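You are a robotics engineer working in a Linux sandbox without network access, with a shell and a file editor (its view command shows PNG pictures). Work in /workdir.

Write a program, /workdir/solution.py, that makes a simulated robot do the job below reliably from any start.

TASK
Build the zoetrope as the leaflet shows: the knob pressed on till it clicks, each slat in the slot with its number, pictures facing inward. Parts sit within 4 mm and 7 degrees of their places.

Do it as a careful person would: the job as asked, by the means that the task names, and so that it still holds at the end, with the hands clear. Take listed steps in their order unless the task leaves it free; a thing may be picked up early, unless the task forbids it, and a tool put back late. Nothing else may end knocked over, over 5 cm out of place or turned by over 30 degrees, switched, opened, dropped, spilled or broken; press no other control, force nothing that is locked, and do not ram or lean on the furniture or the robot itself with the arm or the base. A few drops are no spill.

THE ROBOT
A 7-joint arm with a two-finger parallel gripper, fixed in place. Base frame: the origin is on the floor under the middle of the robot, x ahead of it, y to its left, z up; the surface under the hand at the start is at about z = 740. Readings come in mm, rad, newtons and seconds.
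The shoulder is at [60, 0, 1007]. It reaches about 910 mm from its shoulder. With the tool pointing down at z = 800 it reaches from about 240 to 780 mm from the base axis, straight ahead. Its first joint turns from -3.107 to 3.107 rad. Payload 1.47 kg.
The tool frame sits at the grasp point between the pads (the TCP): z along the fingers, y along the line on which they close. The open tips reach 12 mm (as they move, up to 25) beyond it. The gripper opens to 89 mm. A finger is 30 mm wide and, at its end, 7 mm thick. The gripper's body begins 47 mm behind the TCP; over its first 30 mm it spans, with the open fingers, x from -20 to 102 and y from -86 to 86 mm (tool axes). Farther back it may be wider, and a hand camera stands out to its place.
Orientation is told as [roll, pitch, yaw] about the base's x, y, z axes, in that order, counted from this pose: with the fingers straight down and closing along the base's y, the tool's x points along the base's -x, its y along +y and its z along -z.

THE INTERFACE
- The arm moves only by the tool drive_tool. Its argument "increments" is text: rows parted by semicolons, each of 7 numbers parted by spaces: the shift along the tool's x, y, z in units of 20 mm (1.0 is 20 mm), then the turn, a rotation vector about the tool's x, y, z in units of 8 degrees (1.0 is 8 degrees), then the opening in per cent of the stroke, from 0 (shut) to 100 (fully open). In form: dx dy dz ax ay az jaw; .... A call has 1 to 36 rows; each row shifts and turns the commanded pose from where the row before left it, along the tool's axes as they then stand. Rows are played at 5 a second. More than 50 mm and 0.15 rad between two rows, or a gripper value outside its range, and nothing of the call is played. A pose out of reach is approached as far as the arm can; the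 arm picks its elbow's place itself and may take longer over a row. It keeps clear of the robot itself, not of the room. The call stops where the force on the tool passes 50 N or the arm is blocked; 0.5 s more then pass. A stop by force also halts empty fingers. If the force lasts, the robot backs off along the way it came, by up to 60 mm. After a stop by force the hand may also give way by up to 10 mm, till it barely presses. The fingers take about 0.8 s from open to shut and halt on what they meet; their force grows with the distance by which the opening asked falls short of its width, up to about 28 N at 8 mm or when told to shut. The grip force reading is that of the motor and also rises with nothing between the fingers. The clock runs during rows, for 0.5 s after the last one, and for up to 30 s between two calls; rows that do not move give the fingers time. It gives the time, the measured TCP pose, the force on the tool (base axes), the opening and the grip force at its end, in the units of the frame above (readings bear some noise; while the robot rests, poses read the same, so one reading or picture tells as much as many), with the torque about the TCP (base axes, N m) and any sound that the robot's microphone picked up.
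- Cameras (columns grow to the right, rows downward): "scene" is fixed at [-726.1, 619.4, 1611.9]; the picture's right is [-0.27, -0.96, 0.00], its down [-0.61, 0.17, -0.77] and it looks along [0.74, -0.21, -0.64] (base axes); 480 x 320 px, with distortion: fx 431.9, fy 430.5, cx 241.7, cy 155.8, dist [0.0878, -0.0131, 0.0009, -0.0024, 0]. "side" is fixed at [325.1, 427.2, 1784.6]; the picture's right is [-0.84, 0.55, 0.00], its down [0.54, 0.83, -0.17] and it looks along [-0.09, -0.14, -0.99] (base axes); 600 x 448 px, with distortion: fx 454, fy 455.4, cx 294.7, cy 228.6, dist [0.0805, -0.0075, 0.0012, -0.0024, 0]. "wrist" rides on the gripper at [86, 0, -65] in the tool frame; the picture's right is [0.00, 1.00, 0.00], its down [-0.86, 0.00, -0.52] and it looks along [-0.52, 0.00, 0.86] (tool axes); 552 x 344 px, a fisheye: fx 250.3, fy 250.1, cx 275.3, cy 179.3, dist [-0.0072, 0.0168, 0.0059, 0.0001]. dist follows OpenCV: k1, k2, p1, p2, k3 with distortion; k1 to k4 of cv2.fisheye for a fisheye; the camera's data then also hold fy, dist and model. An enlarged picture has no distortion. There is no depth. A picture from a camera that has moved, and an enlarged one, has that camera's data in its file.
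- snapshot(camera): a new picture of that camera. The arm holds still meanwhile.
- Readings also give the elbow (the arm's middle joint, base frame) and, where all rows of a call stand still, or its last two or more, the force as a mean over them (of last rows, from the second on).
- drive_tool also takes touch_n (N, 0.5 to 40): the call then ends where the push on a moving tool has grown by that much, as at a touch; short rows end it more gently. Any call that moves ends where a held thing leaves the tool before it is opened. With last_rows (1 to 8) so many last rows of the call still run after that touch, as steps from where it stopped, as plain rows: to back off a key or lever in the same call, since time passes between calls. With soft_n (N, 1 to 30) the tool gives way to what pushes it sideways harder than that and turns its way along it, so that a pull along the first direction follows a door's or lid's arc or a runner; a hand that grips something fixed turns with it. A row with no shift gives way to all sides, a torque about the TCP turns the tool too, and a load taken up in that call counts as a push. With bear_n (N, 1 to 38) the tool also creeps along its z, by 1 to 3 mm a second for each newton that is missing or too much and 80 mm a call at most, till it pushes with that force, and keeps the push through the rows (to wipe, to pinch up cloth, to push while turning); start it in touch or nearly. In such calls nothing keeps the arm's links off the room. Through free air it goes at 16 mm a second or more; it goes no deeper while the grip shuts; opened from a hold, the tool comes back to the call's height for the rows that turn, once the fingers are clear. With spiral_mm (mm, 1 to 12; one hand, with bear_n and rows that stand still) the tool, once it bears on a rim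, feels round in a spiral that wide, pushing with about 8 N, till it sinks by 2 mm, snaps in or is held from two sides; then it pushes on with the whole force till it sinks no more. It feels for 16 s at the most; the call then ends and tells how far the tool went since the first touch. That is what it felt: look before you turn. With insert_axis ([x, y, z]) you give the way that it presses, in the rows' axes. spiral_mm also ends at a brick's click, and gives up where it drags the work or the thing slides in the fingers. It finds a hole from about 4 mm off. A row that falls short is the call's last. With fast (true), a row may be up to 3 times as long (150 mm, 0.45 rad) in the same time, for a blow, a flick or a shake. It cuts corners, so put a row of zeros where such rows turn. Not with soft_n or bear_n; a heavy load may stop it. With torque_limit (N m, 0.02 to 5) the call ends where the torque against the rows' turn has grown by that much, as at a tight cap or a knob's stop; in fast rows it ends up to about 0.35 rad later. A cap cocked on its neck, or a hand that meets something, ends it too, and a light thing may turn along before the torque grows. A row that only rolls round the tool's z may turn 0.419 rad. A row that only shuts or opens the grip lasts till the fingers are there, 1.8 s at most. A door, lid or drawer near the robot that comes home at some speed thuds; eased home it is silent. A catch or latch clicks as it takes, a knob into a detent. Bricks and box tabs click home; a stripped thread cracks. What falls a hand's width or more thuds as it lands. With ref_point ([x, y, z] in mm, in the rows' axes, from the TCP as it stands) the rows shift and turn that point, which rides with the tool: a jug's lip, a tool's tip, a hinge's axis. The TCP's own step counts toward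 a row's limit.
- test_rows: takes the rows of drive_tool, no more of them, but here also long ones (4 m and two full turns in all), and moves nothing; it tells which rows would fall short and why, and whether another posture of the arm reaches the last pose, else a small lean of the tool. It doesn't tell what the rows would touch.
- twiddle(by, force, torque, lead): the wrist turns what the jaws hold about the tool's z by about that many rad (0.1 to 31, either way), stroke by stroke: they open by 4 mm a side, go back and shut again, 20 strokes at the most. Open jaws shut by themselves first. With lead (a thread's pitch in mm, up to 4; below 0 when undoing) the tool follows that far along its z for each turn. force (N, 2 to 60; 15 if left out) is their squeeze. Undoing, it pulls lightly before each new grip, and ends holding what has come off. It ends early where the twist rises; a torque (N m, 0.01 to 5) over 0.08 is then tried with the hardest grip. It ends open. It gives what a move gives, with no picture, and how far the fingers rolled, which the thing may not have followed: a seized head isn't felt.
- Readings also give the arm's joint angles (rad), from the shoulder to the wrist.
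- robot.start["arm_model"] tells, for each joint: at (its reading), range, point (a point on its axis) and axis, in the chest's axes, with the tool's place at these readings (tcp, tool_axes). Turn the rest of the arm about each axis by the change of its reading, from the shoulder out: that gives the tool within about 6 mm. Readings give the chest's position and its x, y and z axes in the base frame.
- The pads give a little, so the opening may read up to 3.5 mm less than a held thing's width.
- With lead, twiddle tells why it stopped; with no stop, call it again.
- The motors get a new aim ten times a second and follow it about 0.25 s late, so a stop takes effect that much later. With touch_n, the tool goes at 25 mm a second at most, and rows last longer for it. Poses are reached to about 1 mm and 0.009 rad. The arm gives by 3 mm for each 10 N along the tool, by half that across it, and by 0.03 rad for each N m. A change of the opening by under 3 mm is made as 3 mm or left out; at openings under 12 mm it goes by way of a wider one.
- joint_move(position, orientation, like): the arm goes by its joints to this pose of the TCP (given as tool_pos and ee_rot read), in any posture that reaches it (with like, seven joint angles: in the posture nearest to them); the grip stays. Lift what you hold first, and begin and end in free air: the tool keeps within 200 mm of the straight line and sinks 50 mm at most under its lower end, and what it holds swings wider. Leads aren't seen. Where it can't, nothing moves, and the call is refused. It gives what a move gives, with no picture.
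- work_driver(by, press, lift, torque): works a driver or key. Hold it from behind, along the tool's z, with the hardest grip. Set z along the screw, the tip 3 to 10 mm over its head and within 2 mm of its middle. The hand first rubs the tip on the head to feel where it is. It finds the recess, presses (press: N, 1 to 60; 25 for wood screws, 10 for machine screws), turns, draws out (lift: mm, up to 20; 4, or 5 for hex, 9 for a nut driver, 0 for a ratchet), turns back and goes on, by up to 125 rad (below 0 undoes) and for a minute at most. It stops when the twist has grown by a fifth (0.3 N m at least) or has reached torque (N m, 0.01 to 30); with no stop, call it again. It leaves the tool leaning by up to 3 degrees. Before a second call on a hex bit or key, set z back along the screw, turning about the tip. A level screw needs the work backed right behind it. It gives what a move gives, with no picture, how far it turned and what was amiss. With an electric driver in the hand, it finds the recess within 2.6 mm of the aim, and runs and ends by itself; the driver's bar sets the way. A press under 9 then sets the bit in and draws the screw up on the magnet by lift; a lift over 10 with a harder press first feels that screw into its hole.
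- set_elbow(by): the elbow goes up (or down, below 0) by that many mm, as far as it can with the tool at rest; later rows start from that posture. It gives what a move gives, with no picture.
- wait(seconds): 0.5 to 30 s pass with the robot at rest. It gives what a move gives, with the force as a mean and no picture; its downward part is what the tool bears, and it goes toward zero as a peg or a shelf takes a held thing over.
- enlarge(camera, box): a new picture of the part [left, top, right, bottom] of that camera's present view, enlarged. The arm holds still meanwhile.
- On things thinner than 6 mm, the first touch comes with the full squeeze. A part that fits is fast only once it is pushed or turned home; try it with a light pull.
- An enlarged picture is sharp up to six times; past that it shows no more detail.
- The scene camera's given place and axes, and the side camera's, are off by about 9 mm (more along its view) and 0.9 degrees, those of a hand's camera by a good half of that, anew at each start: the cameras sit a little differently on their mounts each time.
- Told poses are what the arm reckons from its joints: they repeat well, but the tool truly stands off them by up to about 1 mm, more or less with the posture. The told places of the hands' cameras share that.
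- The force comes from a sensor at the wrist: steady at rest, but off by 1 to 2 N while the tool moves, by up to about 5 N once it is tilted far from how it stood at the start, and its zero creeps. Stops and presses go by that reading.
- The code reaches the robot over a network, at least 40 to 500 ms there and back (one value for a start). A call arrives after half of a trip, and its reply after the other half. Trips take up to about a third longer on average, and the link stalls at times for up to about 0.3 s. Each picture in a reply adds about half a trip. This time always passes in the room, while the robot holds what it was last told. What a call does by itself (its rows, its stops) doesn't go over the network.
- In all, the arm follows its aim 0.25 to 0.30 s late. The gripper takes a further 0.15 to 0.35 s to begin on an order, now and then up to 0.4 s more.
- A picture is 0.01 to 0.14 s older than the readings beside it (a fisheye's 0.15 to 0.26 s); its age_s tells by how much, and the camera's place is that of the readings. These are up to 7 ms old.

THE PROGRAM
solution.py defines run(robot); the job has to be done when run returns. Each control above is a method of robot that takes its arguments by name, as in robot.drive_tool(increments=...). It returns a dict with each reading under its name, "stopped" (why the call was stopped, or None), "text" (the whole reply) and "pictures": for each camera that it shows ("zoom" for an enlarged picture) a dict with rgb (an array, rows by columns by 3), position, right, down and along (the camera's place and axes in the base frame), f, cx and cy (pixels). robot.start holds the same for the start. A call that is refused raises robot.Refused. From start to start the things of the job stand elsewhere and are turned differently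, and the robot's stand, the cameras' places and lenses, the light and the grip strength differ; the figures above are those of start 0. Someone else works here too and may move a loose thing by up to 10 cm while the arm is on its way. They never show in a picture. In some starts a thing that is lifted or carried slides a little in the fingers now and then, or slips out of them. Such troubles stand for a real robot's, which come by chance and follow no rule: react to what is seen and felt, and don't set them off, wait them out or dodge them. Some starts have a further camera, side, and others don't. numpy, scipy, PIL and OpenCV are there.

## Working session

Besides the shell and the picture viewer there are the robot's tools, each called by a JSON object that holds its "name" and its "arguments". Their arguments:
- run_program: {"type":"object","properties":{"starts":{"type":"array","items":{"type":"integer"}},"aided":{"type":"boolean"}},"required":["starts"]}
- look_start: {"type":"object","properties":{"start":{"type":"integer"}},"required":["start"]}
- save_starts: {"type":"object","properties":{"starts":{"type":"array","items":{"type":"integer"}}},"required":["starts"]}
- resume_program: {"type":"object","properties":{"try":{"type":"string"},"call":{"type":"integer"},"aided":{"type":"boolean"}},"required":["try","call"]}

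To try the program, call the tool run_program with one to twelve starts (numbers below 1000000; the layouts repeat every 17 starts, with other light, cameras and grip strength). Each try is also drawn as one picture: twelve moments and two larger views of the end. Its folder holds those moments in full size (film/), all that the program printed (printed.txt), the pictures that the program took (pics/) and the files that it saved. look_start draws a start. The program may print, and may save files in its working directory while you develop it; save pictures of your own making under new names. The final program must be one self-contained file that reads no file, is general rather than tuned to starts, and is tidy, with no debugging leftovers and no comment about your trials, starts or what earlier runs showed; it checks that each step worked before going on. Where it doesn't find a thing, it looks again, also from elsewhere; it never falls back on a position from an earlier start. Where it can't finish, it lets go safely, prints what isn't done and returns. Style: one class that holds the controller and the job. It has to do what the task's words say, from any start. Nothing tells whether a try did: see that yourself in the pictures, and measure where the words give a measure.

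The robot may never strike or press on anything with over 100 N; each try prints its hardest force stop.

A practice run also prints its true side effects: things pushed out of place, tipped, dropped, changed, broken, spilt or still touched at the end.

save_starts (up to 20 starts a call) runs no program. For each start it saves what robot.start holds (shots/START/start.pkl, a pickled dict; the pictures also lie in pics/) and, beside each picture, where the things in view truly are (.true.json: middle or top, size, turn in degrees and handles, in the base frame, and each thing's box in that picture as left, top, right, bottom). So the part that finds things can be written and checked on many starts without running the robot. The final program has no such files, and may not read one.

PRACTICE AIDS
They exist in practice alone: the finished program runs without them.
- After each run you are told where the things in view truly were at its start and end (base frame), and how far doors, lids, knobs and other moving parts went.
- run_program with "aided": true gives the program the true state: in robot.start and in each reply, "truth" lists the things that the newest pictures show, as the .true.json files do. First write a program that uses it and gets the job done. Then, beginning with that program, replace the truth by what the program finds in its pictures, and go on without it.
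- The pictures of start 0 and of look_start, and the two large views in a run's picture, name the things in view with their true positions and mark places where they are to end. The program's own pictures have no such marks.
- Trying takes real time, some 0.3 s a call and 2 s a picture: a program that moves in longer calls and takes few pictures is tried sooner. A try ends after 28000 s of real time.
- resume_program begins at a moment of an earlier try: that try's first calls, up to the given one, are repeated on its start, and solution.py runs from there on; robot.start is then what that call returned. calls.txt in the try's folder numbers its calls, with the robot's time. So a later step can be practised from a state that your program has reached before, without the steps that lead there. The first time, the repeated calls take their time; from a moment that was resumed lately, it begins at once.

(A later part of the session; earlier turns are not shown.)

{"name": "run_program", "arguments": {"starts": [50,51,52,53,54,55,56,57,58,59,60,61], "aided": false}}

```text
start 50: the program ran to its end; ended at 972 s after 530 calls; force stops 0; side effects: none; picture: runs/027_start50/film.png
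truly, at the start (base frame, mm): thrust collar middle [44.0, 414.0, 751.0], turned 107.0 degrees; ball bearing middle [8.0, 446.0, 750.0], turned 73.0 degrees; hub weight middle [-66.0, 614.0, 754.0], turned -128.0 degrees; spacer sleeve middle [163.0, 428.0, 756.0], turned -78.0 degrees; slotted turntable middle [106.0, 665.0, 763.0], turned -45.0 degrees; picture slat one middle [388.0, 305.0, 789.0], turned -45.0 degrees; picture slat two middle [511.0, 337.0, 789.0], turned -45.0 degrees; picture slat three middle [265.0, 272.0, 789.0], turned -45.0 degrees; picture slat four middle [479.0, 214.0, 789.0], turned -45.0 degrees; picture slat five middle [356.0, 182.0, 789.0], turned -45.0 degrees; picture slat six middle [421.0, 428.0, 789.0], turned -45.0 degrees; picture slat seven middle [556.0, 292.0, 789.0], turned -45.0 degrees; picture slat eight middle [401.0, 136.0, 789.0], turned -45.0 degrees; picture slat nine middle [343.0, 350.0, 789.0], turned -45.0 degrees; picture slat ten middle [310.0, 227.0, 789.0], turned -45.0 degrees; picture slat eleven middle [466.0, 382.0, 789.0], turned -45.0 degrees
truly, at the end (base frame, mm): thrust collar middle [276.0, 488.0, 788.0], turned 90.0 degrees; ball bearing middle [276.0, 488.0, 797.0], turned 48.0 degrees; hub weight middle [276.0, 489.0, 836.0], turned 27.0 degrees; spacer sleeve middle [276.0, 489.0, 848.0], turned 103.0 degrees; slotted turntable middle [276.0, 489.0, 816.0], turned 44.0 degrees; picture slat one middle [214.0, 552.0, 847.0], turned 44.0 degrees; picture slat two middle [254.0, 574.0, 847.0], turned 14.0 degrees; picture slat three middle [298.0, 568.0, 847.0], turned -16.0 degrees; picture slat four middle [339.0, 551.0, 847.0], turned -46.0 degrees; picture slat five middle [361.0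, 510.0, 847.0], turned -76.0 degrees; picture slat six middle [355.0, 467.0, 847.0], turned -106.0 degrees; picture slat seven middle [336.0, 428.0, 847.0], turned -136.0 degrees; picture slat eight middle [298.0, 404.0, 847.0], turned -166.0 degrees; picture slat nine middle [252.0, 404.0, 847.0], turned 164.0 degrees; picture slat ten middle [213.0, 427.0, 847.0], turned 134.0 degrees; picture slat eleven middle [190.0, 467.0, 847.0], turned 104.0 degrees
The zoetrope is built.
FINISHED real 2480 s

start 51: the program ran to its end; ended at 892 s after 485 calls; force stops 0; side effects: none; picture: runs/027_start51/film.png
truly, at the start (base frame, mm): thrust collar middle [76.0, 506.0, 754.0], turned 0.0 degrees; ball bearing middle [208.0, 403.0, 753.0], turned -73.0 degrees; hub weight middle [-71.0, 535.0, 754.0], turned -45.0 degrees; spacer sleeve middle [33.0, 410.0, 748.0], turned 94.0 degrees; slotted turntable middle [141.0, 629.0, 763.0], turned -45.0 degrees; picture slat one middle [424.0, 269.0, 789.0], turned -45.0 degrees; picture slat two middle [547.0, 302.0, 789.0], turned -45.0 degrees; picture slat three middle [300.0, 237.0, 789.0], turned -45.0 degrees; picture slat four middle [514.0, 179.0, 789.0], turned -45.0 degrees; picture slat five middle [391.0, 146.0, 789.0], turned -45.0 degrees; picture slat six middle [456.0, 392.0, 789.0], turned -45.0 degrees; picture slat seven middle [592.0, 257.0, 789.0], turned -45.0 degrees; picture slat eight middle [436.0, 101.0, 789.0], turned -45.0 degrees; picture slat nine middle [378.0, 315.0, 789.0], turned -45.0 degrees; picture slat ten middle [346.0, 192.0, 789.0], turned -45.0 degrees; picture slat eleven middle [501.0, 347.0, 789.0], turned -45.0 degrees
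truly, at the end (base frame, mm): thrust collar middle [311.0, 453.0, 788.0], turned -25.0 degrees; ball bearing middle [311.0, 453.0, 797.0], turned -74.0 degrees; hub weight middle [311.0, 453.0, 836.0], turned 88.0 degrees; spacer sleeve middle [311.0, 453.0, 848.0], turned 155.0 degrees; slotted turntable middle [311.0, 453.0, 816.0], turned 44.0 degrees; picture slat one middle [253.0, 515.0, 847.0], turned 44.0 degrees; picture slat two middle [292.0, 533.0, 847.0], turned 14.0 degrees; picture slat three middle [337.0, 538.0, 847.0], turned -16.0 degrees; picture slat four middle [370.0, 510.0, 847.0], turned -46.0 degrees; picture slat five middle [391.0, 472.0, 847.0], turned -76.0 degrees; picture slat six middle [390.0, 431.0, 847.0], turned -106.0 degrees; picture slat seven middle [368.0, 394.0, 847.0], turned -136.0 degrees; picture slat eight middle [331.0, 374.0, 847.0], turned -166.0 degrees; picture slat nine middle [288.0, 375.0, 847.0], turned 164.0 degrees; picture slat ten middle [252.0, 397.0, 847.0], turned 134.0 degrees; picture slat eleven middle [232.0, 434.0, 847.0], turned 104.0 degrees
The zoetrope is built.
FINISHED real 2440 s

start 52: the program ran to its end; ended at 941 s after 508 calls; force stops 0; side effects: none; picture: runs/027_start52/film.png
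truly, at the start (base frame, mm): thrust collar middle [212.0, 601.0, 754.0], turned 143.0 degrees; ball bearing middle [322.0, 600.0, 753.0], turned -164.0 degrees; hub weight middle [29.0, 542.0, 754.0], turned -21.0 degrees; spacer sleeve middle [76.0, 439.0, 748.0], turned 162.0 degrees; slotted turntable middle [113.0, 709.0, 763.0], turned -145.0 degrees; picture slat one middle [458.0, 304.0, 789.0], turned -45.0 degrees; picture slat two middle [582.0, 337.0, 789.0], turned -45.0 degrees; picture slat three middle [335.0, 272.0, 789.0], turned -45.0 degrees; picture slat four middle [549.0, 214.0, 789.0], turned -45.0 degrees; picture slat five middle [426.0, 181.0, 789.0], turned -45.0 degrees; picture slat six middle [491.0, 427.0, 789.0], turned -45.0 degrees; picture slat seven middle [627.0, 292.0, 789.0], turned -45.0 degrees; picture slat eight middle [471.0, 136.0, 789.0], turned -45.0 degrees; picture slat nine middle [413.0, 350.0, 789.0], turned -45.0 degrees; picture slat ten middle [381.0, 227.0, 789.0], turned -45.0 degrees; picture slat eleven middle [536.0, 382.0, 789.0], turned -45.0 degrees
truly, at the end (base frame, mm): thrust collar middle [347.0, 488.0, 788.0], turned 126.0 degrees; ball bearing middle [347.0, 489.0, 797.0], turned -167.0 degrees; hub weight middle [347.0, 489.0, 836.0], turned 115.0 degrees; spacer sleeve middle [347.0, 489.0, 848.0], turned 20.0 degrees; slotted turntable middle [347.0, 489.0, 816.0], turned 41.0 degrees; picture slat one middle [290.0, 554.0, 847.0], turned 41.0 degrees; picture slat two middle [329.0, 575.0, 847.0], turned 11.0 degrees; picture slat three middle [375.0, 572.0, 847.0], turned -19.0 degrees; picture slat four middle [413.0, 547.0, 847.0], turned -49.0 degrees; picture slat five middle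 [427.0, 505.0, 847.0], turned -79.0 degrees; picture slat six middle [424.0, 463.0, 847.0], turned -109.0 degrees; picture slat seven middle [404.0, 424.0, 847.0], turned -139.0 degrees; picture slat eight middle [363.0, 409.0, 847.0], turned -169.0 degrees; picture slat nine middle [320.0, 412.0, 847.0], turned 161.0 degrees; picture slat ten middle [285.0, 435.0, 847.0], turned 131.0 degrees; picture slat eleven middle [260.0, 472.0, 847.0], turned 101.0 degrees
The zoetrope is built.
FINISHED real 2498 s

start 53: the program ran to its end; ended at 896 s after 504 calls; force stops 0; side effects: none; picture: runs/027_start53/film.png
truly, at the start (base frame, mm): thrust collar middle [334.0, 535.0, 754.0], turned 60.0 degrees; ball bearing middle [248.0, 373.0, 753.0], turned -120.0 degrees; hub weight middle [57.0, 600.0, 754.0], turned 9.0 degrees; spacer sleeve middle [163.0, 522.0, 756.0], turned 169.0 degrees; slotted turntable middle [216.0, 756.0, 763.0], turned 42.0 degrees; picture slat one middle [529.0, 304.0, 789.0], turned -45.0 degrees; picture slat two middle [652.0, 337.0, 789.0], turned -45.0 degrees; picture slat three middle [406.0, 272.0, 789.0], turned -45.0 degrees; picture slat four middle [620.0, 214.0, 789.0], turned -45.0 degrees; picture slat five middle [497.0, 181.0, 789.0], turned -45.0 degrees; picture slat six middle [562.0, 427.0, 789.0], turned -45.0 degrees; picture slat seven middle [697.0, 292.0, 789.0], turned -45.0 degrees; picture slat eight middle [542.0, 136.0, 789.0], turned -45.0 degrees; picture slat nine middle [484.0, 350.0, 789.0], turned -45.0 degrees; picture slat ten middle [451.0, 227.0, 789.0], turned -45.0 degrees; picture slat eleven middle [607.0, 382.0, 789.0], turned -45.0 degrees
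truly, at the end (base frame, mm): thrust collar middle [417.0, 488.0, 788.0], turned 25.0 degrees; ball bearing middle [417.0, 488.0, 797.0], turned -155.0 degrees; hub weight middle [417.0, 489.0, 836.0], turned 160.0 degrees; spacer sleeve middle [417.0, 489.0, 848.0], turned -24.0 degrees; slotted turntable middle [417.0, 489.0, 816.0], turned 41.0 degrees; picture slat one middle [364.0, 550.0, 847.0], turned 41.0 degrees; picture slat two middle [401.0, 575.0, 847.0], turned 11.0 degrees; picture slat three middle [447.0, 572.0, 847.0], turned -19.0 degrees; picture slat four middle [484.0, 546.0, 847.0], turned -49.0 degrees; picture slat five middle [504.0, 505.0, 847.0], turned -79.0 degrees; picture slat six middle [501.0, 460.0, 847.0], turned -109.0 degrees; picture slat seven middle [475.0, 422.0, 847.0], turned -139.0 degrees; picture slat eight middle [433.0, 408.0, 847.0], turned -169.0 degrees; picture slat nine middle [388.0, 405.0, 847.0], turned 161.0 degrees; picture slat ten middle [350.0, 431.0, 847.0], turned 131.0 degrees; picture slat eleven middle [337.0, 473.0, 847.0], turned 101.0 degrees
The zoetrope is built.
FINISHED real 2440 s

start 54: the program ran to its end; ended at 903 s after 505 calls; force stops 0; side effects: none; picture: runs/027_start54/film.png
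truly, at the start (base frame, mm): thrust collar middle [400.0, 623.0, 754.0], turned 7.0 degrees; ball bearing middle [170.0, 488.0, 753.0], turned 42.0 degrees; hub weight middle [103.0, 526.0, 754.0], turned -16.0 degrees; spacer sleeve middle [240.0, 383.0, 756.0], turned -13.0 degrees; slotted turntable middle [235.0, 662.0, 763.0], turned 148.0 degrees; picture slat one middle [529.0, 304.0, 789.0], turned -45.0 degrees; picture slat two middle [652.0, 337.0, 789.0], turned -45.0 degrees; picture slat three middle [406.0, 272.0, 789.0], turned -45.0 degrees; picture slat four middle [620.0, 214.0, 789.0], turned -45.0 degrees; picture slat five middle [497.0, 181.0, 789.0], turned -45.0 degrees; picture slat six middle [562.0, 427.0, 789.0], turned -45.0 degrees; picture slat seven middle [697.0, 292.0, 789.0], turned -45.0 degrees; picture slat eight middle [542.0, 136.0, 789.0], turned -45.0 degrees; picture slat nine middle [484.0, 350.0, 789.0], turned -45.0 degrees; picture slat ten middle [451.0, 227.0, 789.0], turned -45.0 degrees; picture slat eleven middle [607.0, 382.0, 789.0], turned -45.0 degrees
truly, at the end (base frame, mm): thrust collar middle [417.0, 488.0, 788.0], turned -25.0 degrees; ball bearing middle [417.0, 488.0, 797.0], turned -25.0 degrees; hub weight middle [417.0, 489.0, 836.0], turned 128.0 degrees; spacer sleeve middle [417.0, 489.0, 848.0], turned 161.0 degrees; slotted turntable middle [417.0, 489.0, 816.0], turned 40.0 degrees; picture slat one middle [360.0, 556.0, 847.0], turned 40.0 degrees; picture slat two middle [402.0, 576.0, 847.0], turned 10.0 degrees; picture slat three middle [447.0, 572.0, 847.0], turned -20.0 degrees; picture slat four middle [484.0, 546.0, 847.0], turned -50.0 degrees; picture slat five middle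 [504.0, 504.0, 847.0], turned -80.0 degrees; picture slat six middle [495.0, 462.0, 847.0], turned -110.0 degrees; picture slat seven middle [471.0, 427.0, 847.0], turned -140.0 degrees; picture slat eight middle [433.0, 408.0, 847.0], turned -170.0 degrees; picture slat nine middle [390.0, 412.0, 847.0], turned 160.0 degrees; picture slat ten middle [350.0, 432.0, 847.0], turned 130.0 degrees; picture slat eleven middle [331.0, 473.0, 847.0], turned 100.0 degrees
The zoetrope is built.
FINISHED real 2438 s

start 55: the program ran to its end; ended at 912 s after 510 calls; force stops 0; side effects: none; picture: runs/027_start55/film.png
truly, at the start (base frame, mm): thrust collar middle [103.0, 355.0, 751.0], turned 126.0 degrees; ball bearing middle [62.0, 391.0, 749.0], turned -55.0 degrees; hub weight middle [-59.0, 622.0, 754.0], turned 21.0 degrees; spacer sleeve middle [182.0, 448.0, 756.0], turned -154.0 degrees; slotted turntable middle [106.0, 665.0, 763.0], turned -45.0 degrees; picture slat one middle [388.0, 305.0, 789.0], turned -45.0 degrees; picture slat two middle [511.0, 337.0, 789.0], turned -45.0 degrees; picture slat three middle [265.0, 272.0, 789.0], turned -45.0 degrees; picture slat four middle [479.0, 214.0, 789.0], turned -45.0 degrees; picture slat five middle [356.0, 182.0, 789.0], turned -45.0 degrees; picture slat six middle [421.0, 428.0, 789.0], turned -45.0 degrees; picture slat seven middle [556.0, 292.0, 789.0], turned -45.0 degrees; picture slat eight middle [401.0, 136.0, 789.0], turned -45.0 degrees; picture slat nine middle [343.0, 350.0, 789.0], turned -45.0 degrees; picture slat ten middle [310.0, 227.0, 789.0], turned -45.0 degrees; picture slat eleven middle [466.0, 382.0, 789.0], turned -45.0 degrees
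truly, at the end (base frame, mm): thrust collar middle [276.0, 488.0, 788.0], turned 116.0 degrees; ball bearing middle [276.0, 488.0, 797.0], turned -64.0 degrees; hub weight middle [276.0, 489.0, 836.0], turned 169.0 degrees; spacer sleeve middle [276.0, 488.0, 848.0], turned 14.0 degrees; slotted turntable middle [276.0, 489.0, 816.0], turned 44.0 degrees; picture slat one middle [215.0, 552.0, 847.0], turned 44.0 degrees; picture slat two middle [254.0, 574.0, 847.0], turned 14.0 degrees; picture slat three middle [301.0, 573.0, 847.0], turned -16.0 degrees; picture slat four middle [339.0, 550.0, 847.0], turned -46.0 degrees; picture slat five middle [362.0, 510.0, 847.0], turned -76.0 degrees; picture slat six middle [355.0, 466.0, 847.0], turned -106.0 degrees; picture slat seven middle [336.0, 427.0, 847.0], turned -137.0 degrees; picture slat eight middle [296.0, 409.0, 847.0], turned -166.0 degrees; picture slat nine middle [251.0, 404.0, 847.0], turned 164.0 degrees; picture slat ten middle [213.0, 427.0, 847.0], turned 134.0 degrees; picture slat eleven middle [190.0, 468.0, 847.0], turned 104.0 degrees
The zoetrope is built.
FINISHED real 2459 s

start 56: the program ran to its end; ended at 1319 s after 740 calls; force stops 0; side effects: none; picture: runs/027_start56/film.png
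truly, at the start (base frame, mm): thrust collar middle [216.0, 470.0, 754.0], turned 66.0 degrees; ball bearing middle [475.0, 629.0, 753.0], turned 10.0 degrees; hub weight middle [37.0, 648.0, 754.0], turned 64.0 degrees; spacer sleeve middle [321.0, 585.0, 756.0], turned 64.0 degrees; slotted turntable middle [243.0, 713.0, 763.0], turned 128.0 degrees; picture slat one middle [529.0, 375.0, 789.0], turned -45.0 degrees; picture slat two middle [652.0, 408.0, 789.0], turned -45.0 degrees; picture slat three middle [406.0, 342.0, 789.0], turned -45.0 degrees; picture slat four middle [620.0, 285.0, 789.0], turned -45.0 degrees; picture slat five middle [497.0, 252.0, 789.0], turned -45.0 degrees; picture slat six middle [562.0, 498.0, 789.0], turned -45.0 degrees; picture slat seven middle [697.0, 362.0, 789.0], turned -45.0 degrees; picture slat eight middle [542.0, 207.0, 789.0], turned -45.0 degrees; picture slat nine middle [484.0, 420.0, 789.0], turned -45.0 degrees; picture slat ten middle [451.0, 297.0, 789.0], turned -45.0 degrees; picture slat eleven middle [607.0, 453.0, 789.0], turned -45.0 degrees
truly, at the end (base frame, mm): thrust collar middle [417.0, 559.0, 788.0], turned 0.0 degrees; ball bearing middle [417.0, 559.0, 797.0], turned -45.0 degrees; hub weight middle [417.0, 559.0, 836.0], turned 165.0 degrees; spacer sleeve middle [417.0, 559.0, 848.0], turned -164.0 degrees; slotted turntable middle [418.0, 559.0, 816.0], turned 11.0 degrees; picture slat one middle [401.0, 646.0, 847.0], turned 11.0 degrees; picture slat two middle [446.0, 643.0, 847.0], turned -19.0 degrees; picture slat three middle [484.0, 617.0, 847.0], turned -49.0 degrees; picture slat four middle [504.0, 576.0, 847.0], turned -79.0 degrees; picture slat five middle [501.0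, 530.0, 847.0], turned -109.0 degrees; picture slat six middle [476.0, 493.0, 847.0], turned -139.0 degrees; picture slat seven middle [433.0, 477.0, 847.0], turned -169.0 degrees; picture slat eight middle [390.0, 478.0, 847.0], turned 161.0 degrees; picture slat nine middle [351.0, 502.0, 847.0], turned 131.0 degrees; picture slat ten middle [337.0, 544.0, 847.0], turned 101.0 degrees; picture slat eleven middle [334.0, 589.0, 847.0], turned 71.0 degrees
The zoetrope is built.
FINISHED real 3495 s

start 57: the program ran to its end; ended at 891 s after 476 calls; force stops 0; side effects: none; picture: runs/027_start57/film.png
truly, at the start (base frame, mm): thrust collar middle [348.0, 554.0, 754.0], turned 157.0 degrees; ball bearing middle [250.0, 489.0, 753.0], turned 29.0 degrees; hub weight middle [124.0, 562.0, 754.0], turned -45.0 degrees; spacer sleeve middle [302.0, 598.0, 756.0], turned 4.0 degrees; slotted turntable middle [204.0, 670.0, 763.0], turned 45.0 degrees; picture slat one middle [530.0, 305.0, 789.0], turned -45.0 degrees; picture slat two middle [653.0, 337.0, 789.0], turned -45.0 degrees; picture slat three middle [407.0, 272.0, 789.0], turned -45.0 degrees; picture slat four middle [620.0, 214.0, 789.0], turned -45.0 degrees; picture slat five middle [497.0, 182.0, 789.0], turned -45.0 degrees; picture slat six middle [562.0, 428.0, 789.0], turned -45.0 degrees; picture slat seven middle [698.0, 292.0, 789.0], turned -45.0 degrees; picture slat eight middle [542.0, 136.0, 789.0], turned -45.0 degrees; picture slat nine middle [484.0, 350.0, 789.0], turned -45.0 degrees; picture slat ten middle [452.0, 227.0, 789.0], turned -45.0 degrees; picture slat eleven middle [607.0, 382.0, 789.0], turned -45.0 degrees
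truly, at the end (base frame, mm): thrust collar middle [417.0, 488.0, 788.0], turned 114.0 degrees; ball bearing middle [417.0, 488.0, 797.0], turned -21.0 degrees; hub weight middle [417.0, 489.0, 836.0], turned 102.0 degrees; spacer sleeve middle [417.0, 489.0, 848.0], turned 162.0 degrees; slotted turntable middle [417.0, 489.0, 816.0], turned 41.0 degrees; picture slat one middle [359.0, 555.0, 847.0], turned 41.0 degrees; picture slat two middle [401.0, 575.0, 847.0], turned 11.0 degrees; picture slat three middle [444.0, 566.0, 847.0], turned -19.0 degrees; picture slat four middle [479.0, 543.0, 847.0], turned -49.0 degrees; picture slat five middle [504.0, 506.0, 847.0], turned -79.0 degrees; picture slat six middle [501.0, 460.0, 847.0], turned -109.0 degrees; picture slat seven middle [474.0, 424.0, 847.0], turned -140.0 degrees; picture slat eight middle [434.0, 402.0, 847.0], turned -169.0 degrees; picture slat nine middle [390.0, 412.0, 847.0], turned 161.0 degrees; picture slat ten middle [350.0, 432.0, 847.0], turned 131.0 degrees; picture slat eleven middle [331.0, 472.0, 847.0], turned 101.0 degrees
The zoetrope is built.
FINISHED real 2416 s

start 58: the program ran to its end; ended at 941 s after 494 calls; force stops 0; side effects: none; picture: runs/027_start58/film.png
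truly, at the start (base frame, mm): thrust collar middle [296.0, 443.0, 754.0], turned -100.0 degrees; ball bearing middle [233.0, 377.0, 753.0], turned -144.0 degrees; hub weight middle [94.0, 397.0, 754.0], turned 91.0 degrees; spacer sleeve middle [308.0, 493.0, 756.0], turned 152.0 degrees; slotted turntable middle [204.0, 588.0, 763.0], turned -135.0 degrees; picture slat one middle [494.0, 198.0, 789.0], turned -45.0 degrees; picture slat two middle [617.0, 231.0, 789.0], turned -45.0 degrees; picture slat three middle [371.0, 166.0, 789.0], turned -45.0 degrees; picture slat four middle [584.0, 108.0, 789.0], turned -45.0 degrees; picture slat five middle [461.0, 75.0, 789.0], turned -45.0 degrees; picture slat six middle [526.0, 321.0, 789.0], turned -45.0 degrees; picture slat seven middle [662.0, 186.0, 789.0], turned -45.0 degrees; picture slat eight middle [507.0, 30.0, 789.0], turned -45.0 degrees; picture slat nine middle [449.0, 243.0, 789.0], turned -45.0 degrees; picture slat ten middle [416.0, 120.0, 789.0], turned -45.0 degrees; picture slat eleven middle [572.0, 276.0, 789.0], turned -45.0 degrees
truly, at the end (base frame, mm): thrust collar middle [382.0, 382.0, 788.0], turned -94.0 degrees; ball bearing middle [382.0, 383.0, 797.0], turned -139.0 degrees; hub weight middle [382.0, 383.0, 836.0], turned -128.0 degrees; spacer sleeve middle [382.0, 383.0, 848.0], turned -36.0 degrees; slotted turntable middle [382.0, 383.0, 816.0], turned 38.0 degrees; picture slat one middle [331.0, 447.0, 847.0], turned 38.0 degrees; picture slat two middle [369.0, 470.0, 847.0], turned 8.0 degrees; picture slat three middle [415.0, 465.0, 847.0], turned -22.0 degrees; picture slat four middle [446.0, 433.0, 847.0], turned -52.0 degrees; picture slat five middle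 [463.0, 394.0, 847.0], turned -82.0 degrees; picture slat six middle [464.0, 350.0, 847.0], turned -112.0 degrees; picture slat seven middle [433.0, 319.0, 847.0], turned -142.0 degrees; picture slat eight middle [395.0, 295.0, 847.0], turned -172.0 degrees; picture slat nine middle [349.0, 301.0, 847.0], turned 158.0 degrees; picture slat ten middle [318.0, 332.0, 847.0], turned 128.0 degrees; picture slat eleven middle [295.0, 370.0, 847.0], turned 98.0 degrees
The zoetrope is built.
FINISHED real 2448 s

start 59: the program ran to its end; ended at 1210 s after 654 calls; force stops 0; side effects: none; picture: runs/027_start59/film.png
truly, at the start (base frame, mm): thrust collar middle [284.0, 251.0, 754.0], turned 58.0 degrees; ball bearing middle [605.0, 174.0, 753.0], turned -80.0 degrees; hub weight middle [305.0, 336.0, 754.0], turned 88.0 degrees; spacer sleeve middle [282.0, 116.0, 756.0], turned 6.0 degrees; slotted turntable middle [495.0, 345.0, 763.0], turned -90.0 degrees; picture slat one middle [440.0, -109.0, 789.0], turned -90.0 degrees; picture slat two middle [550.0, -173.0, 789.0], turned -90.0 degrees; picture slat three middle [330.0, -45.0, 789.0], turned -90.0 degrees; picture slat four middle [440.0, -237.0, 789.0], turned -90.0 degrees; picture slat five middle [330.0, -173.0, 789.0], turned -90.0 degrees; picture slat six middle [550.0, -45.0, 789.0], turned -90.0 degrees; picture slat seven middle [550.0, -237.0, 789.0], turned -90.0 degrees; picture slat eight middle [330.0, -237.0, 789.0], turned -90.0 degrees; picture slat nine middle [440.0, -45.0, 789.0], turned -90.0 degrees; picture slat ten middle [330.0, -109.0, 789.0], turned -90.0 degrees; picture slat eleven middle [550.0, -109.0, 789.0], turned -90.0 degrees
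truly, at the end (base frame, mm): thrust collar middle [490.0, 100.0, 788.0], turned 62.0 degrees; ball bearing middle [490.0, 100.0, 797.0], turned -28.0 degrees; hub weight middle [490.0, 101.0, 836.0], turned -128.0 degrees; spacer sleeve middle [490.0, 101.0, 848.0], turned 142.0 degrees; slotted turntable middle [491.0, 100.0, 816.0], turned -5.0 degrees; picture slat one middle [497.0, 188.0, 847.0], turned -5.0 degrees; picture slat two middle [540.0, 173.0, 847.0], turned -35.0 degrees; picture slat three middle [570.0, 138.0, 847.0], turned -65.0 degrees; picture slat four middle [578.0, 94.0, 847.0], turned -95.0 degrees; picture slat five middle [563.0, 50.0, 847.0], turned -125.0 degrees; picture slat six middle [529.0, 21.0, 847.0], turned -155.0 degrees; picture slat seven middle [484.0, 19.0, 847.0], turned 175.0 degrees; picture slat eight middle [441.0, 28.0, 847.0], turned 145.0 degrees; picture slat nine middle [411.0, 63.0, 847.0], turned 115.0 degrees; picture slat ten middle [403.0, 107.0, 847.0], turned 85.0 degrees; picture slat eleven middle [423.0, 147.0, 847.0], turned 55.0 degrees
The zoetrope is built.
FINISHED real 2943 s

start 60: the program ran to its end; ended at 910 s after 480 calls; force stops 0; side effects: none; picture: runs/027_start60/film.png
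truly, at the start (base frame, mm): thrust collar middle [280.0, 447.0, 754.0], turned 9.0 degrees; ball bearing middle [255.0, 370.0, 753.0], turned -147.0 degrees; hub weight middle [121.0, 514.0, 754.0], turned -83.0 degrees; spacer sleeve middle [342.0, 387.0, 756.0], turned -11.0 degrees; slotted turntable middle [224.0, 637.0, 763.0], turned -139.0 degrees; picture slat one middle [600.0, 234.0, 789.0], turned -45.0 degrees; picture slat two middle [723.0, 266.0, 789.0], turned -45.0 degrees; picture slat three middle [477.0, 201.0, 789.0], turned -45.0 degrees; picture slat four middle [690.0, 143.0, 789.0], turned -45.0 degrees; picture slat five middle [567.0, 111.0, 789.0], turned -45.0 degrees; picture slat six middle [632.0, 357.0, 789.0], turned -45.0 degrees; picture slat seven middle [768.0, 221.0, 789.0], turned -45.0 degrees; picture slat eight middle [613.0, 65.0, 789.0], turned -45.0 degrees; picture slat nine middle [555.0, 279.0, 789.0], turned -45.0 degrees; picture slat ten middle [522.0, 156.0, 789.0], turned -45.0 degrees; picture slat eleven middle [678.0, 311.0, 789.0], turned -45.0 degrees
truly, at the end (base frame, mm): thrust collar middle [488.0, 417.0, 788.0], turned -25.0 degrees; ball bearing middle [488.0, 418.0, 797.0], turned -167.0 degrees; hub weight middle [488.0, 418.0, 836.0], turned 35.0 degrees; spacer sleeve middle [488.0, 418.0, 848.0], turned 129.0 degrees; slotted turntable middle [488.0, 418.0, 816.0], turned 7.0 degrees; picture slat one middle [477.0, 506.0, 847.0], turned 7.0 degrees; picture slat two middle [523.0, 499.0, 847.0], turned -23.0 degrees; picture slat three middle [558.0, 472.0, 847.0], turned -53.0 degrees; picture slat four middle [575.0, 430.0, 847.0], turned -83.0 degrees; picture slat five middle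 [563.0, 386.0, 847.0], turned -113.0 degrees; picture slat six middle [538.0, 353.0, 847.0], turned -143.0 degrees; picture slat seven middle [498.0, 334.0, 847.0], turned -172.0 degrees; picture slat eight middle [456.0, 342.0, 847.0], turned 157.0 degrees; picture slat nine middle [423.0, 369.0, 847.0], turned 127.0 degrees; picture slat ten middle [407.0, 408.0, 847.0], turned 97.0 degrees; picture slat eleven middle [413.0, 450.0, 847.0], turned 67.0 degrees
The zoetrope is built.
FINISHED real 2583 s

start 61: the program ran to its end; ended at 303 s after 163 calls; force stops 0; side effects: none; picture: runs/027_start61/film.png
truly, at the start (base frame, mm): thrust collar middle [215.0, 375.0, 750.0], turned -48.0 degrees; ball bearing middle [393.0, 560.0, 753.0], turned -147.0 degrees; hub weight middle [77.0, 568.0, 754.0], turned -48.0 degrees; spacer sleeve middle [293.0, 493.0, 756.0], turned -88.0 degrees; slotted turntable middle [229.0, 668.0, 763.0], turned -18.0 degrees; picture slat one middle [565.0, 269.0, 789.0], turned -45.0 degrees; picture slat two middle [688.0, 301.0, 789.0], turned -45.0 degrees; picture slat three middle [441.0, 236.0, 789.0], turned -45.0 degrees; picture slat four middle [655.0, 178.0, 789.0], turned -45.0 degrees; picture slat five middle [532.0, 146.0, 789.0], turned -45.0 degrees; picture slat six middle [597.0, 392.0, 789.0], turned -45.0 degrees; picture slat seven middle [733.0, 256.0, 789.0], turned -45.0 degrees; picture slat eight middle [577.0, 101.0, 789.0], turned -45.0 degrees; picture slat nine middle [519.0, 314.0, 789.0], turned -45.0 degrees; picture slat ten middle [487.0, 191.0, 789.0], turned -45.0 degrees; picture slat eleven middle [642.0, 347.0, 789.0], turned -45.0 degrees
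truly, at the end (base frame, mm): thrust collar middle [215.0, 375.0, 750.0], turned -48.0 degrees; ball bearing middle [393.0, 560.0, 753.0], turned -147.0 degrees; hub weight middle [77.0, 568.0, 754.0], turned -48.0 degrees; spacer sleeve middle [293.0, 493.0, 756.0], turned -88.0 degrees; slotted turntable middle [229.0, 668.0, 763.0], turned -18.0 degrees; picture slat one middle [565.0, 269.0, 789.0], turned -45.0 degrees; picture slat two middle [688.0, 301.0, 789.0], turned -45.0 degrees; picture slat three middle [441.0, 236.0, 789.0], turned -45.0 degrees; picture slat four middle [655.0, 178.0, 789.0], turned -45.0 degrees; picture slat five middle [532.0, 146.0, 789.0], turned -45.0 degrees; picture slat six middle [597.0, 392.0, 789.0], turned -45.0 degrees; picture slat seven middle [733.0, 256.0, 789.0], turned -45.0 degrees; picture slat eight middle [577.0, 101.0, 789.0], turned -45.0 degrees; picture slat nine middle [519.0, 314.0, 789.0], turned -45.0 degrees; picture slat ten middle [487.0, 191.0, 789.0], turned -45.0 degrees; picture slat eleven middle [642.0, 347.0, 789.0], turned -45.0 degrees
Stopped: the collar could not be taken
Not done: collar, bearing, turntable, weight, sleeve, knob, slat 1, slat 2, slat 3, slat 4, slat 5, slat 6, slat 12, slat 11, slat 10, slat 9, slat 8, slat 7
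FINISHED real 643 s
```

```bash
cd /workdir && grep -Ev "slat face" runs/027_start61/notes.txt | cut -c1-200 | head -70; grep -E "DROPPED|POSTPONED|STOPPED|rescue|drag|spiral|twist|set down" runs/027_start*/notes.txt | cut -c1-200
```

```text
[1] posture [-0.15 -0.2   0.01  2.05  0.    1.29 -0.  ]
[23] cal [451.73 453.6  749.44] [1.13 2.26 9.38] [0.94]
[40] turntable [228.04 668.53 771.44] -17.56 0.99 0.02
[78] part sleeve 0.93 [292.47 494.15 756.73] 1.36 43
[78] part knob 0.92 [312.36 434.32 767.41] 1.50 43
[78] part collar 0.84 [391.87 561.04 753.08] 8.11 43
[78] part weight 0.69 [ 80.35 572.29 765.08] 19.97 43
[78] part bearing 0.60 [221.24 385.88 763.19] 74.83 43
[80] posture [ 0.44 -0.2   0.01  2.05  0.01  1.29 -0.  ]
[84] loose collar 1 [391.57 559.4  754.89] 20.74 0 0.73
[97] part collar 0.84 [392.14 561.37 753.05] 7.86 113
[100] loose collar 1 [390.56 561.37 754.94] 20.51 0 0.73
[113] part collar 0.83 [392.01 561.19 753.44] 8.25 111
[116] loose collar 1 [393.79 561.   755.13] 20.79 0 0.73
[129] part collar 0.84 [391.92 561.26 753.26] 8.52 120
[132] loose collar 1 [393.54 561.18 754.85] 21.15 0 0.74
[145] part collar 0.84 [391.99 561.29 753.37] 8.57 118
[148] loose collar 1 [393.54 561.2  755.12] 21.41 0 0.74
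[162] part collar 0.83 [392.1  561.28 753.31] 8.36 120
[162] STOPPED the collar could not be taken
FINISHED
runs/027_start50/notes.txt:[144] set down knob 0 0.00 [ 59.3  519.57 782.81]
runs/027_start50/notes.txt:[241] spiral -9.40 stopped in row 3: it sank and bears again, or is held from two sides; the commanded pose is now the measured one
runs/027_start51/notes.txt:[162] set down sleeve 1.25 34.16 [144.34 402.24 779.46]
runs/027_start52/notes.txt:[125] set down knob 0 0.00 [235.77 607.06 785.81]
runs/027_start52/notes.txt:[186] set down sleeve 0 17.81 [170.07 462.84 779.09]
runs/027_start53/notes.txt:[137] spiral -59.72 stopped in row 3: it sank and bears again, or is held from two sides; the commanded pose is now the measured one
runs/027_start53/notes.txt:[222] spiral -9.24 stopped in row 3: it sank and bears again, or is held from two sides; the commanded pose is now the measured one
runs/027_start55/notes.txt:[120] twist 12 0.00
runs/027_start55/notes.txt:[134] set down sleeve 0 0.00 [133.59 403.45 777.46]
runs/027_start55/notes.txt:[149] set down knob 0 0.00 [ 59.51 520.29 782.4 ]
runs/027_start56/notes.txt:[104] DROPPED bearing [474.  628.3 809.2]
runs/027_start56/notes.txt:[154] set down sleeve 0 0.00 [233.22 516.84 775.77]
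runs/027_start56/notes.txt:[169] set down knob 0 0.00 [339.42 411.64 781.78]
runs/027_start56/notes.txt:[357] DROPPED slat 5 [497.6 252.5 860.5]
runs/027_start56/notes.txt:[445] DROPPED slat 11 [569.3 464.  903.6]
runs/027_start56/notes.txt:[478] rescue slat 11 40.00 True [-0.04  0.52 -3.68] [-0.13 -0.2   5.51] [606.71 451.6  788.32]
runs/027_start56/notes.txt:[534] DROPPED slat 10 [420.3 387.  933.2]
runs/027_start56/notes.txt:[560] rescue slat 10 40.00 True [ 15.86 -49.82  18.05] [-5.42 39.44  7.59] [451.   295.66 788.28]
runs/027_start56/notes.txt:[639] DROPPED slat 8 [540.7 292.6 903.1]
runs/027_start56/notes.txt:[664] rescue slat 8 40.00 True [-0.6  19.18  0.47] [ 19.24 -56.94  18.82] [619.54 282.92 788.34]
runs/027_start57/notes.txt:[118] spiral -11.08 stopped in row 3: it sank and bears again, or is held from two sides; the commanded pose is now the measured one
runs/027_start57/notes.txt:[120] twist 12 0.00
runs/027_start59/notes.txt:[135] twist 12 -0.00
runs/027_start59/notes.txt:[171] DROPPED weight [401.8 254.2 863.5]
runs/027_start59/notes.txt:[219] DROPPED sleeve [380.3 118.8 870.9]
runs/027_start59/notes.txt:[454] DROPPED slat 11 [512.5 -63.3 904.6]
runs/027_start59/notes.txt:[481] rescue slat 11 80.00 False [ -2.62 -25.01 -25.84] [ -0.01 -10.    -0.09] [555.63 245.09 753.71]
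runs/027_start59/notes.txt:[521] rescue slat 11 40.00 True [-39.93   2.44  86.51] [ 11.32 -48.41  13.22] [ 549.79 -109.46  789.54]
runs/027_start61/notes.txt:[162] STOPPED the collar could not be taken
```

View /workdir/runs/027_start61/film.png

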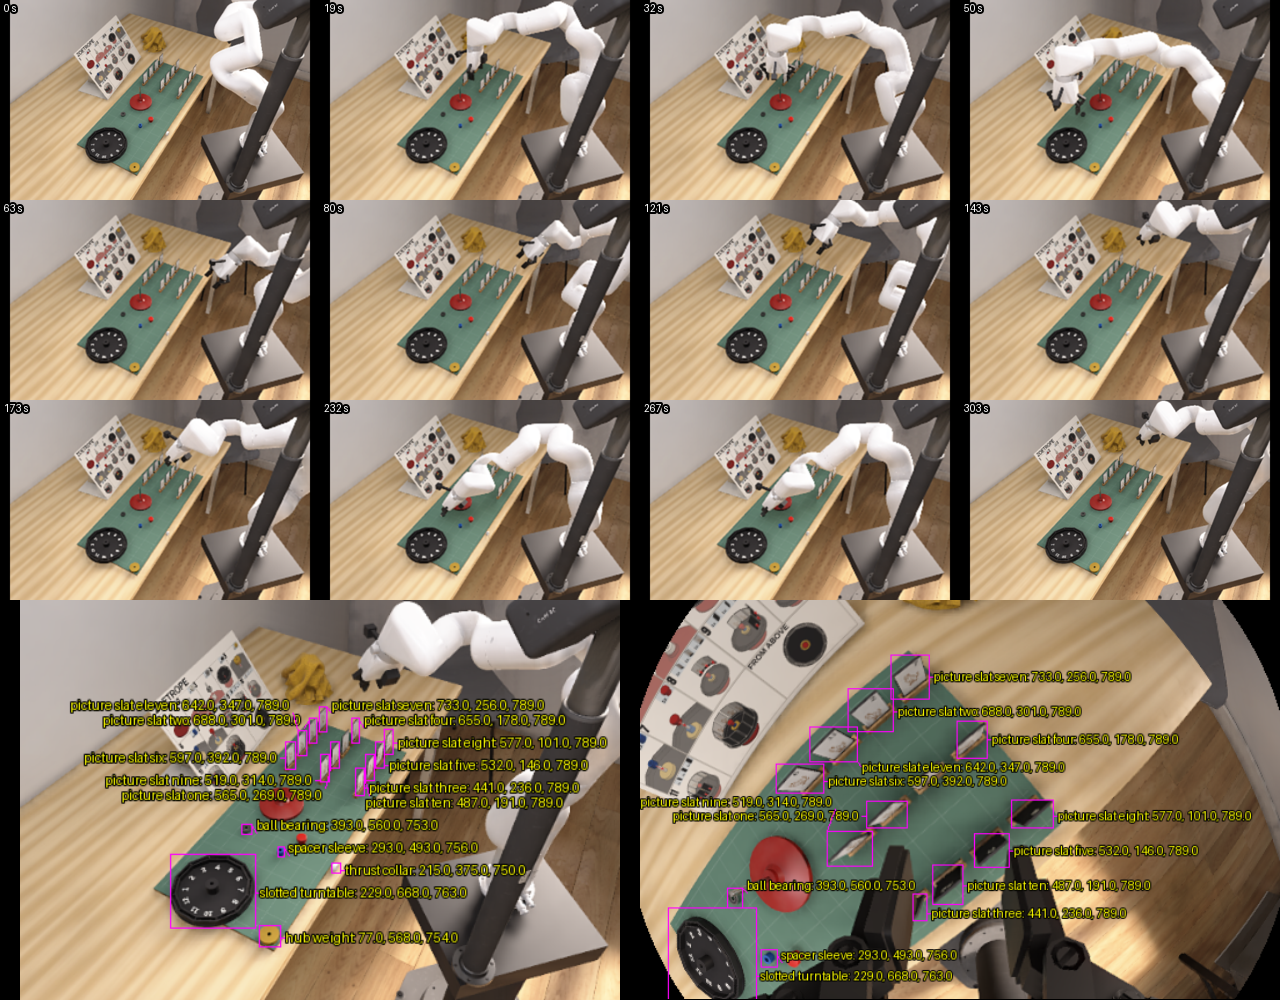

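```bash
cd /workdir && cat dv.py && cat src/z_dev.py && grep -n "^def \|^[A-Z_]* = " src/a_head.py | cut -c1-150
```

```text
import pickle,glob,json,time,re,sys
from lib import *
from mont import mont
np.set_printoptions(precision=2,suppress=True,linewidth=200)
WORDS='one two three four five six seven eight nine ten eleven twelve'.split()
NM={'collar':'thrust collar','bearing':'ball bearing','weight':'hub weight','sleeve':'spacer sleeve','turntable':'slotted turntable'}
def truth(s):
    T={}
    for f in glob.glob(f'shots/{s%17}/pics/*.true.json'):
        for t in json.load(open(f))['things']: T[t['name']]=t
    return T
def load(run):
    L=pickle.load(open(run+'/log.pkl','rb'))
    for e in L[1:]:
        for p in e[2].get('pictures',{}).values(): p['rgb']=cv2.imdecode(p['rgb'],1)
    return L
def views(L,pat,mount=np.eye(4)): return [make_view(p,mount) for e in L[1:] if re.fullmatch(pat,e[3]) for p in e[2].get('pictures',{}).values()]
def calib(L):
    V=views(L,'cal')[-6:]; mount=np.eye(4)
    p=blobs(is_red(V[4].rgb),5)[0]; c=on_level(V[4],p,758).mean(0)
    return mount,fit_mount(pose([*c[:2],749]),V,mount)
def bgr(view,g=.75): return ((view.rgb[:,:,::-1]/255.)**g*255).astype(np.uint8)
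def draw(view,items,scale=2,crop=None,keep=None):
    im=cv2.resize(bgr(view),None,fx=scale,fy=scale,interpolation=cv2.INTER_CUBIC)
    for name,fr in items:
        for u,v in outline(name,fr,view,keep)[1]:
            if abs(u)<1e4 and abs(v)<1e4: cv2.circle(im,(int((u+.5)*scale),int((v+.5)*scale)),1,(255,0,255),-1)
    if crop is not None:
        c=(project(view,items[0][1][:3,3])+.5)*scale; im=cv2.getRectSubPix(im,(crop,crop),tuple(map(float,c)))
    return im
def startof(run): return int(re.search(r'start(\d+)',run).group(1))
def calib2(L):
    V=[make_view(p) for e in L[1:16] for p in e[2].get('pictures',{}).values()][-6:]; mount=np.eye(4)
    p=blobs(is_red(V[4].rgb),5)[0]; c=on_level(V[4],p,758).mean(0)
    return mount,fit_mount(pose([*c[:2],749]),V,mount)
def pic(L,i,mount=np.eye(4)): return make_view(L[i][2]['pictures']['zoom'],mount)
def toolat(L,i):
    while 'tool_pos' not in L[i][2]: i-=1
    return reading_pose(L[i][2])
def states(run): return pickle.load(open('runs/'+run+'/states.pkl','rb'))
def builder(run,method,call,quiet=False):
    m,a,i,st=next(s for s in states(run) if s[0]==method and s[2]==call)
    B=ZoetropeBuilder.__new__(ZoetropeBuilder); B.__dict__.update(pickle.loads(st))
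    B.note=(lambda *w: None) if quiet else (lambda *w: print('   ',*['%.2f'%x if isinstance(x,(float,np.floating)) else x for x in w]))
    return B,a
def pics(L,a,b,mount): return [pic(L,i,mount) for i in range(a,b+1) if L[i][2].get('pictures')]


import pickle as _pk, traceback as _tb, time as _time
np.set_printoptions(precision=2, suppress=True, linewidth=200)
class Logged:
    def __init__(s, robot):
        s.r = robot; s.start = robot.start; s.Refused = robot.Refused; s.log = [('start', {}, dict(robot.start), '')]; s.tag = ''
    def __getattr__(s, name):
        def call(**k):
            r = getattr(s.r, name)(**k); d = dict(r)
            d['pictures'] = {c: dict(p, rgb=cv2.imencode('.png', p['rgb'], [cv2.IMWRITE_PNG_COMPRESSION, 1])[1]) for c, p in r.get('pictures', {}).items()}
            s.log.append((name, k, d, s.tag)); return r
        return call
    def save(s): _pk.dump(s.log, open('log.pkl', 'wb'))
def _fmt(w):
    if isinstance(w, (float, np.floating)): return '%.2f' % w
    return str(w)
def devrun(robot, body, resume=False):
    L = Logged(robot); notes = []
    if resume:
        b = ZoetropeBuilder.__new__(ZoetropeBuilder); S = _pk.loads(_z.decompress(_b64.b64decode(STATE)))
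        r0 = robot.wait(seconds=.5)
        b.__dict__.update(min(S.values(), key=lambda s: np.linalg.norm(np.subtract(s['reading']['tool_pos'], r0['tool_pos']))))
        b.robot = L; L.start = dict(b.start0, pictures={}); L.log[0] = ('start', {}, L.start, ''); b.reading = r0
    else: b = ZoetropeBuilder(L)
    def note(*w):
        notes.append('[%d] ' % (len(L.log) - 1) + ' '.join(_fmt(x) for x in w)); L.notes = notes
    b.note = note; t0 = _time.time(); states = []
    def spy(m):
        f = getattr(b, m)
        def g(*a, **k):
            st = {k: v for k, v in b.__dict__.items() if k not in ('robot', 'note', 'reading') and not callable(v)}
            st['lens'] = dict(st['lens'], rgb=np.zeros(st['lens']['rgb'].shape[:2] + (0,), np.uint8))
            states.append((m, a, len(L.log) - 1, _pk.dumps(st))); return f(*a, **k)
        setattr(b, m, g)
    for m in ('rescue', 'find', 'find_slat', 'pick_round', 'place_slat', 'inspect', 'stack'): spy(m)
    try: body(b); res = 'FINISHED'
    except Unfinished as e: res = 'UNFINISHED ' + str(e)
    except Exception: res = 'CRASH ' + _tb.format_exc()[-700:]
    for i, e in enumerate(L.log):
        if e[2].get('stopped') and 'as much as was asked' not in e[2]['stopped']: notes.append('[%d] STOP %s' % (i, e[2]['stopped']))
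        for l in e[2].get('text', '').split('\n'):
            if 'sound' in l or 'heard' in l or 'reach' in l: notes.append('[%d] TEXT %s' % (i, l))
    notes.sort(key=lambda n: int(n[1:n.index(']')]))
    open('notes.txt', 'w').write('\n'.join(notes + [res]) + '\n'); L.save(); _pk.dump(states, open('states.pkl', 'wb')); print(res, 'real %.0f s' % (_time.time() - t0))
17:UP = np.array([0., 0., 1.])
18:DEGREE = np.pi / 180
21:SHOULDER = np.array([60., 0., 1007.])
23:HEADING_LIMIT = 152 * DEGREE
24:POSTURE = (-.2, 0, 2.05, 0, 1.29, 0)
25:FINGERS_DOWN = np.diag([-1., 1., -1.])
26:STROKE = 88.8
33:ROUND = {
43:BULK = {'turntable': [(93.5, -22, RIM)], 'base': [(40, 0, 17), (19, 0, BOSS_TOP)]}
45:STACK = ['collar', 'bearing', 'turntable', 'weight', 'sleeve', 'knob']
46:SMALL_PARTS = [name for name in STACK if name != 'turntable']
49:SLATS = [f'slat {number}' for number in range(1, 13)]
50:HOLDERS = [f'holder {number}' for number in range(1, 13)]
51:SLAT_ORDER = [f'slat {number}' for number in (1, 2, 3, 4, 5, 6, 12, 11, 10, 9, 8, 7)]
69:def unit(vectors):
73:def wrap(angle):
77:def bearing_of(vector):
81:def level(angle):
85:def turn(vector):
89:def turn_vector(matrix):
93:def pose(position=(0, 0, 0), rotation=np.eye(3)):
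99:def inverse(frame):
103:def raised(frame, height):
107:def turned(frame, vector):
112:def carry(frame, points):
116:def tilt_of(frame):
120:def distance(first, second):
124:def offset_between(first, second):
130:def span(reach, step=1.):
134:def apart(first, second):
139:def grid(*axes):
143:def corners_of(size):
147:def best_of(trials):
154:def camera_frame(picture):
159:def make_view(picture, mount=np.eye(4)):
169:def project(view, points):
174:def on_level(view, pixels, height):
179:def within(view, pixels, margin=3):
183:def pixels_per_mm(view, point):
187:def flatten(view, plane, width, height, scale):
196:def is_green(rgb):
201:def is_red(rgb):
206:def is_plain(rgb):
212:def sample(image, view, points, outside=0):
220:def silhouette(view, pieces):
230:def blobs(mask, opening):
238:def smoothed(view):
244:def edge_field(view, blur):
257:def size_of(name):
261:def round_outline(name, eye):
299:def rounded_rim(radius, height, eye):
309:def box_outline(name, eye):
334:def outline(name, frame, view, keep=None):
346:def support(name, frame, views, shifts=np.zeros((1, 3)), slack=0., keep=None):
364:def edge_offsets(view, pixels, normals, reach):
378:def fit(name, frame, views, spread, reaches=(2, 1.5, 1, .7, .5, .5), keep=None, mount=None):
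419:def find_mat(views, height):
443:def fit_mount(base, views, mount):
462:def standing_out(view, plane, half):
477:def attitudes(name):
487:def depth_of(name, rotation):
496:def colour_of(name, frame, views):
510:def colour_fits(name, colour):
523:def search_part(name, place, views, levels, reach=8):
544:def settle(name, frame, views, spread, steps, keep=None):
553:def leaned(frame, angle):
559:def settle_standing(frame, view, steps, keep):
573:def settle_hanging(frame, view):
586:def showing(views, point, margin=12):
590:def scan_slats(views, mat, half):
625:def search_slat(views, evidence, floor, seed=0):
655:def turn_right_way(frame, views):
672:def rough_turntable(views, mat, half):
688:def settle_turntable(view, table, floor, band):
703:def slot_frame(number):
709:def strokes(grey):
715:def number_band(view, table):
723:def turn_to_numbers(view, table, band=None):
736:def glyph(ink):
749:def table_glyphs(view, table):
754:def slat_glyph(view, slat):
```

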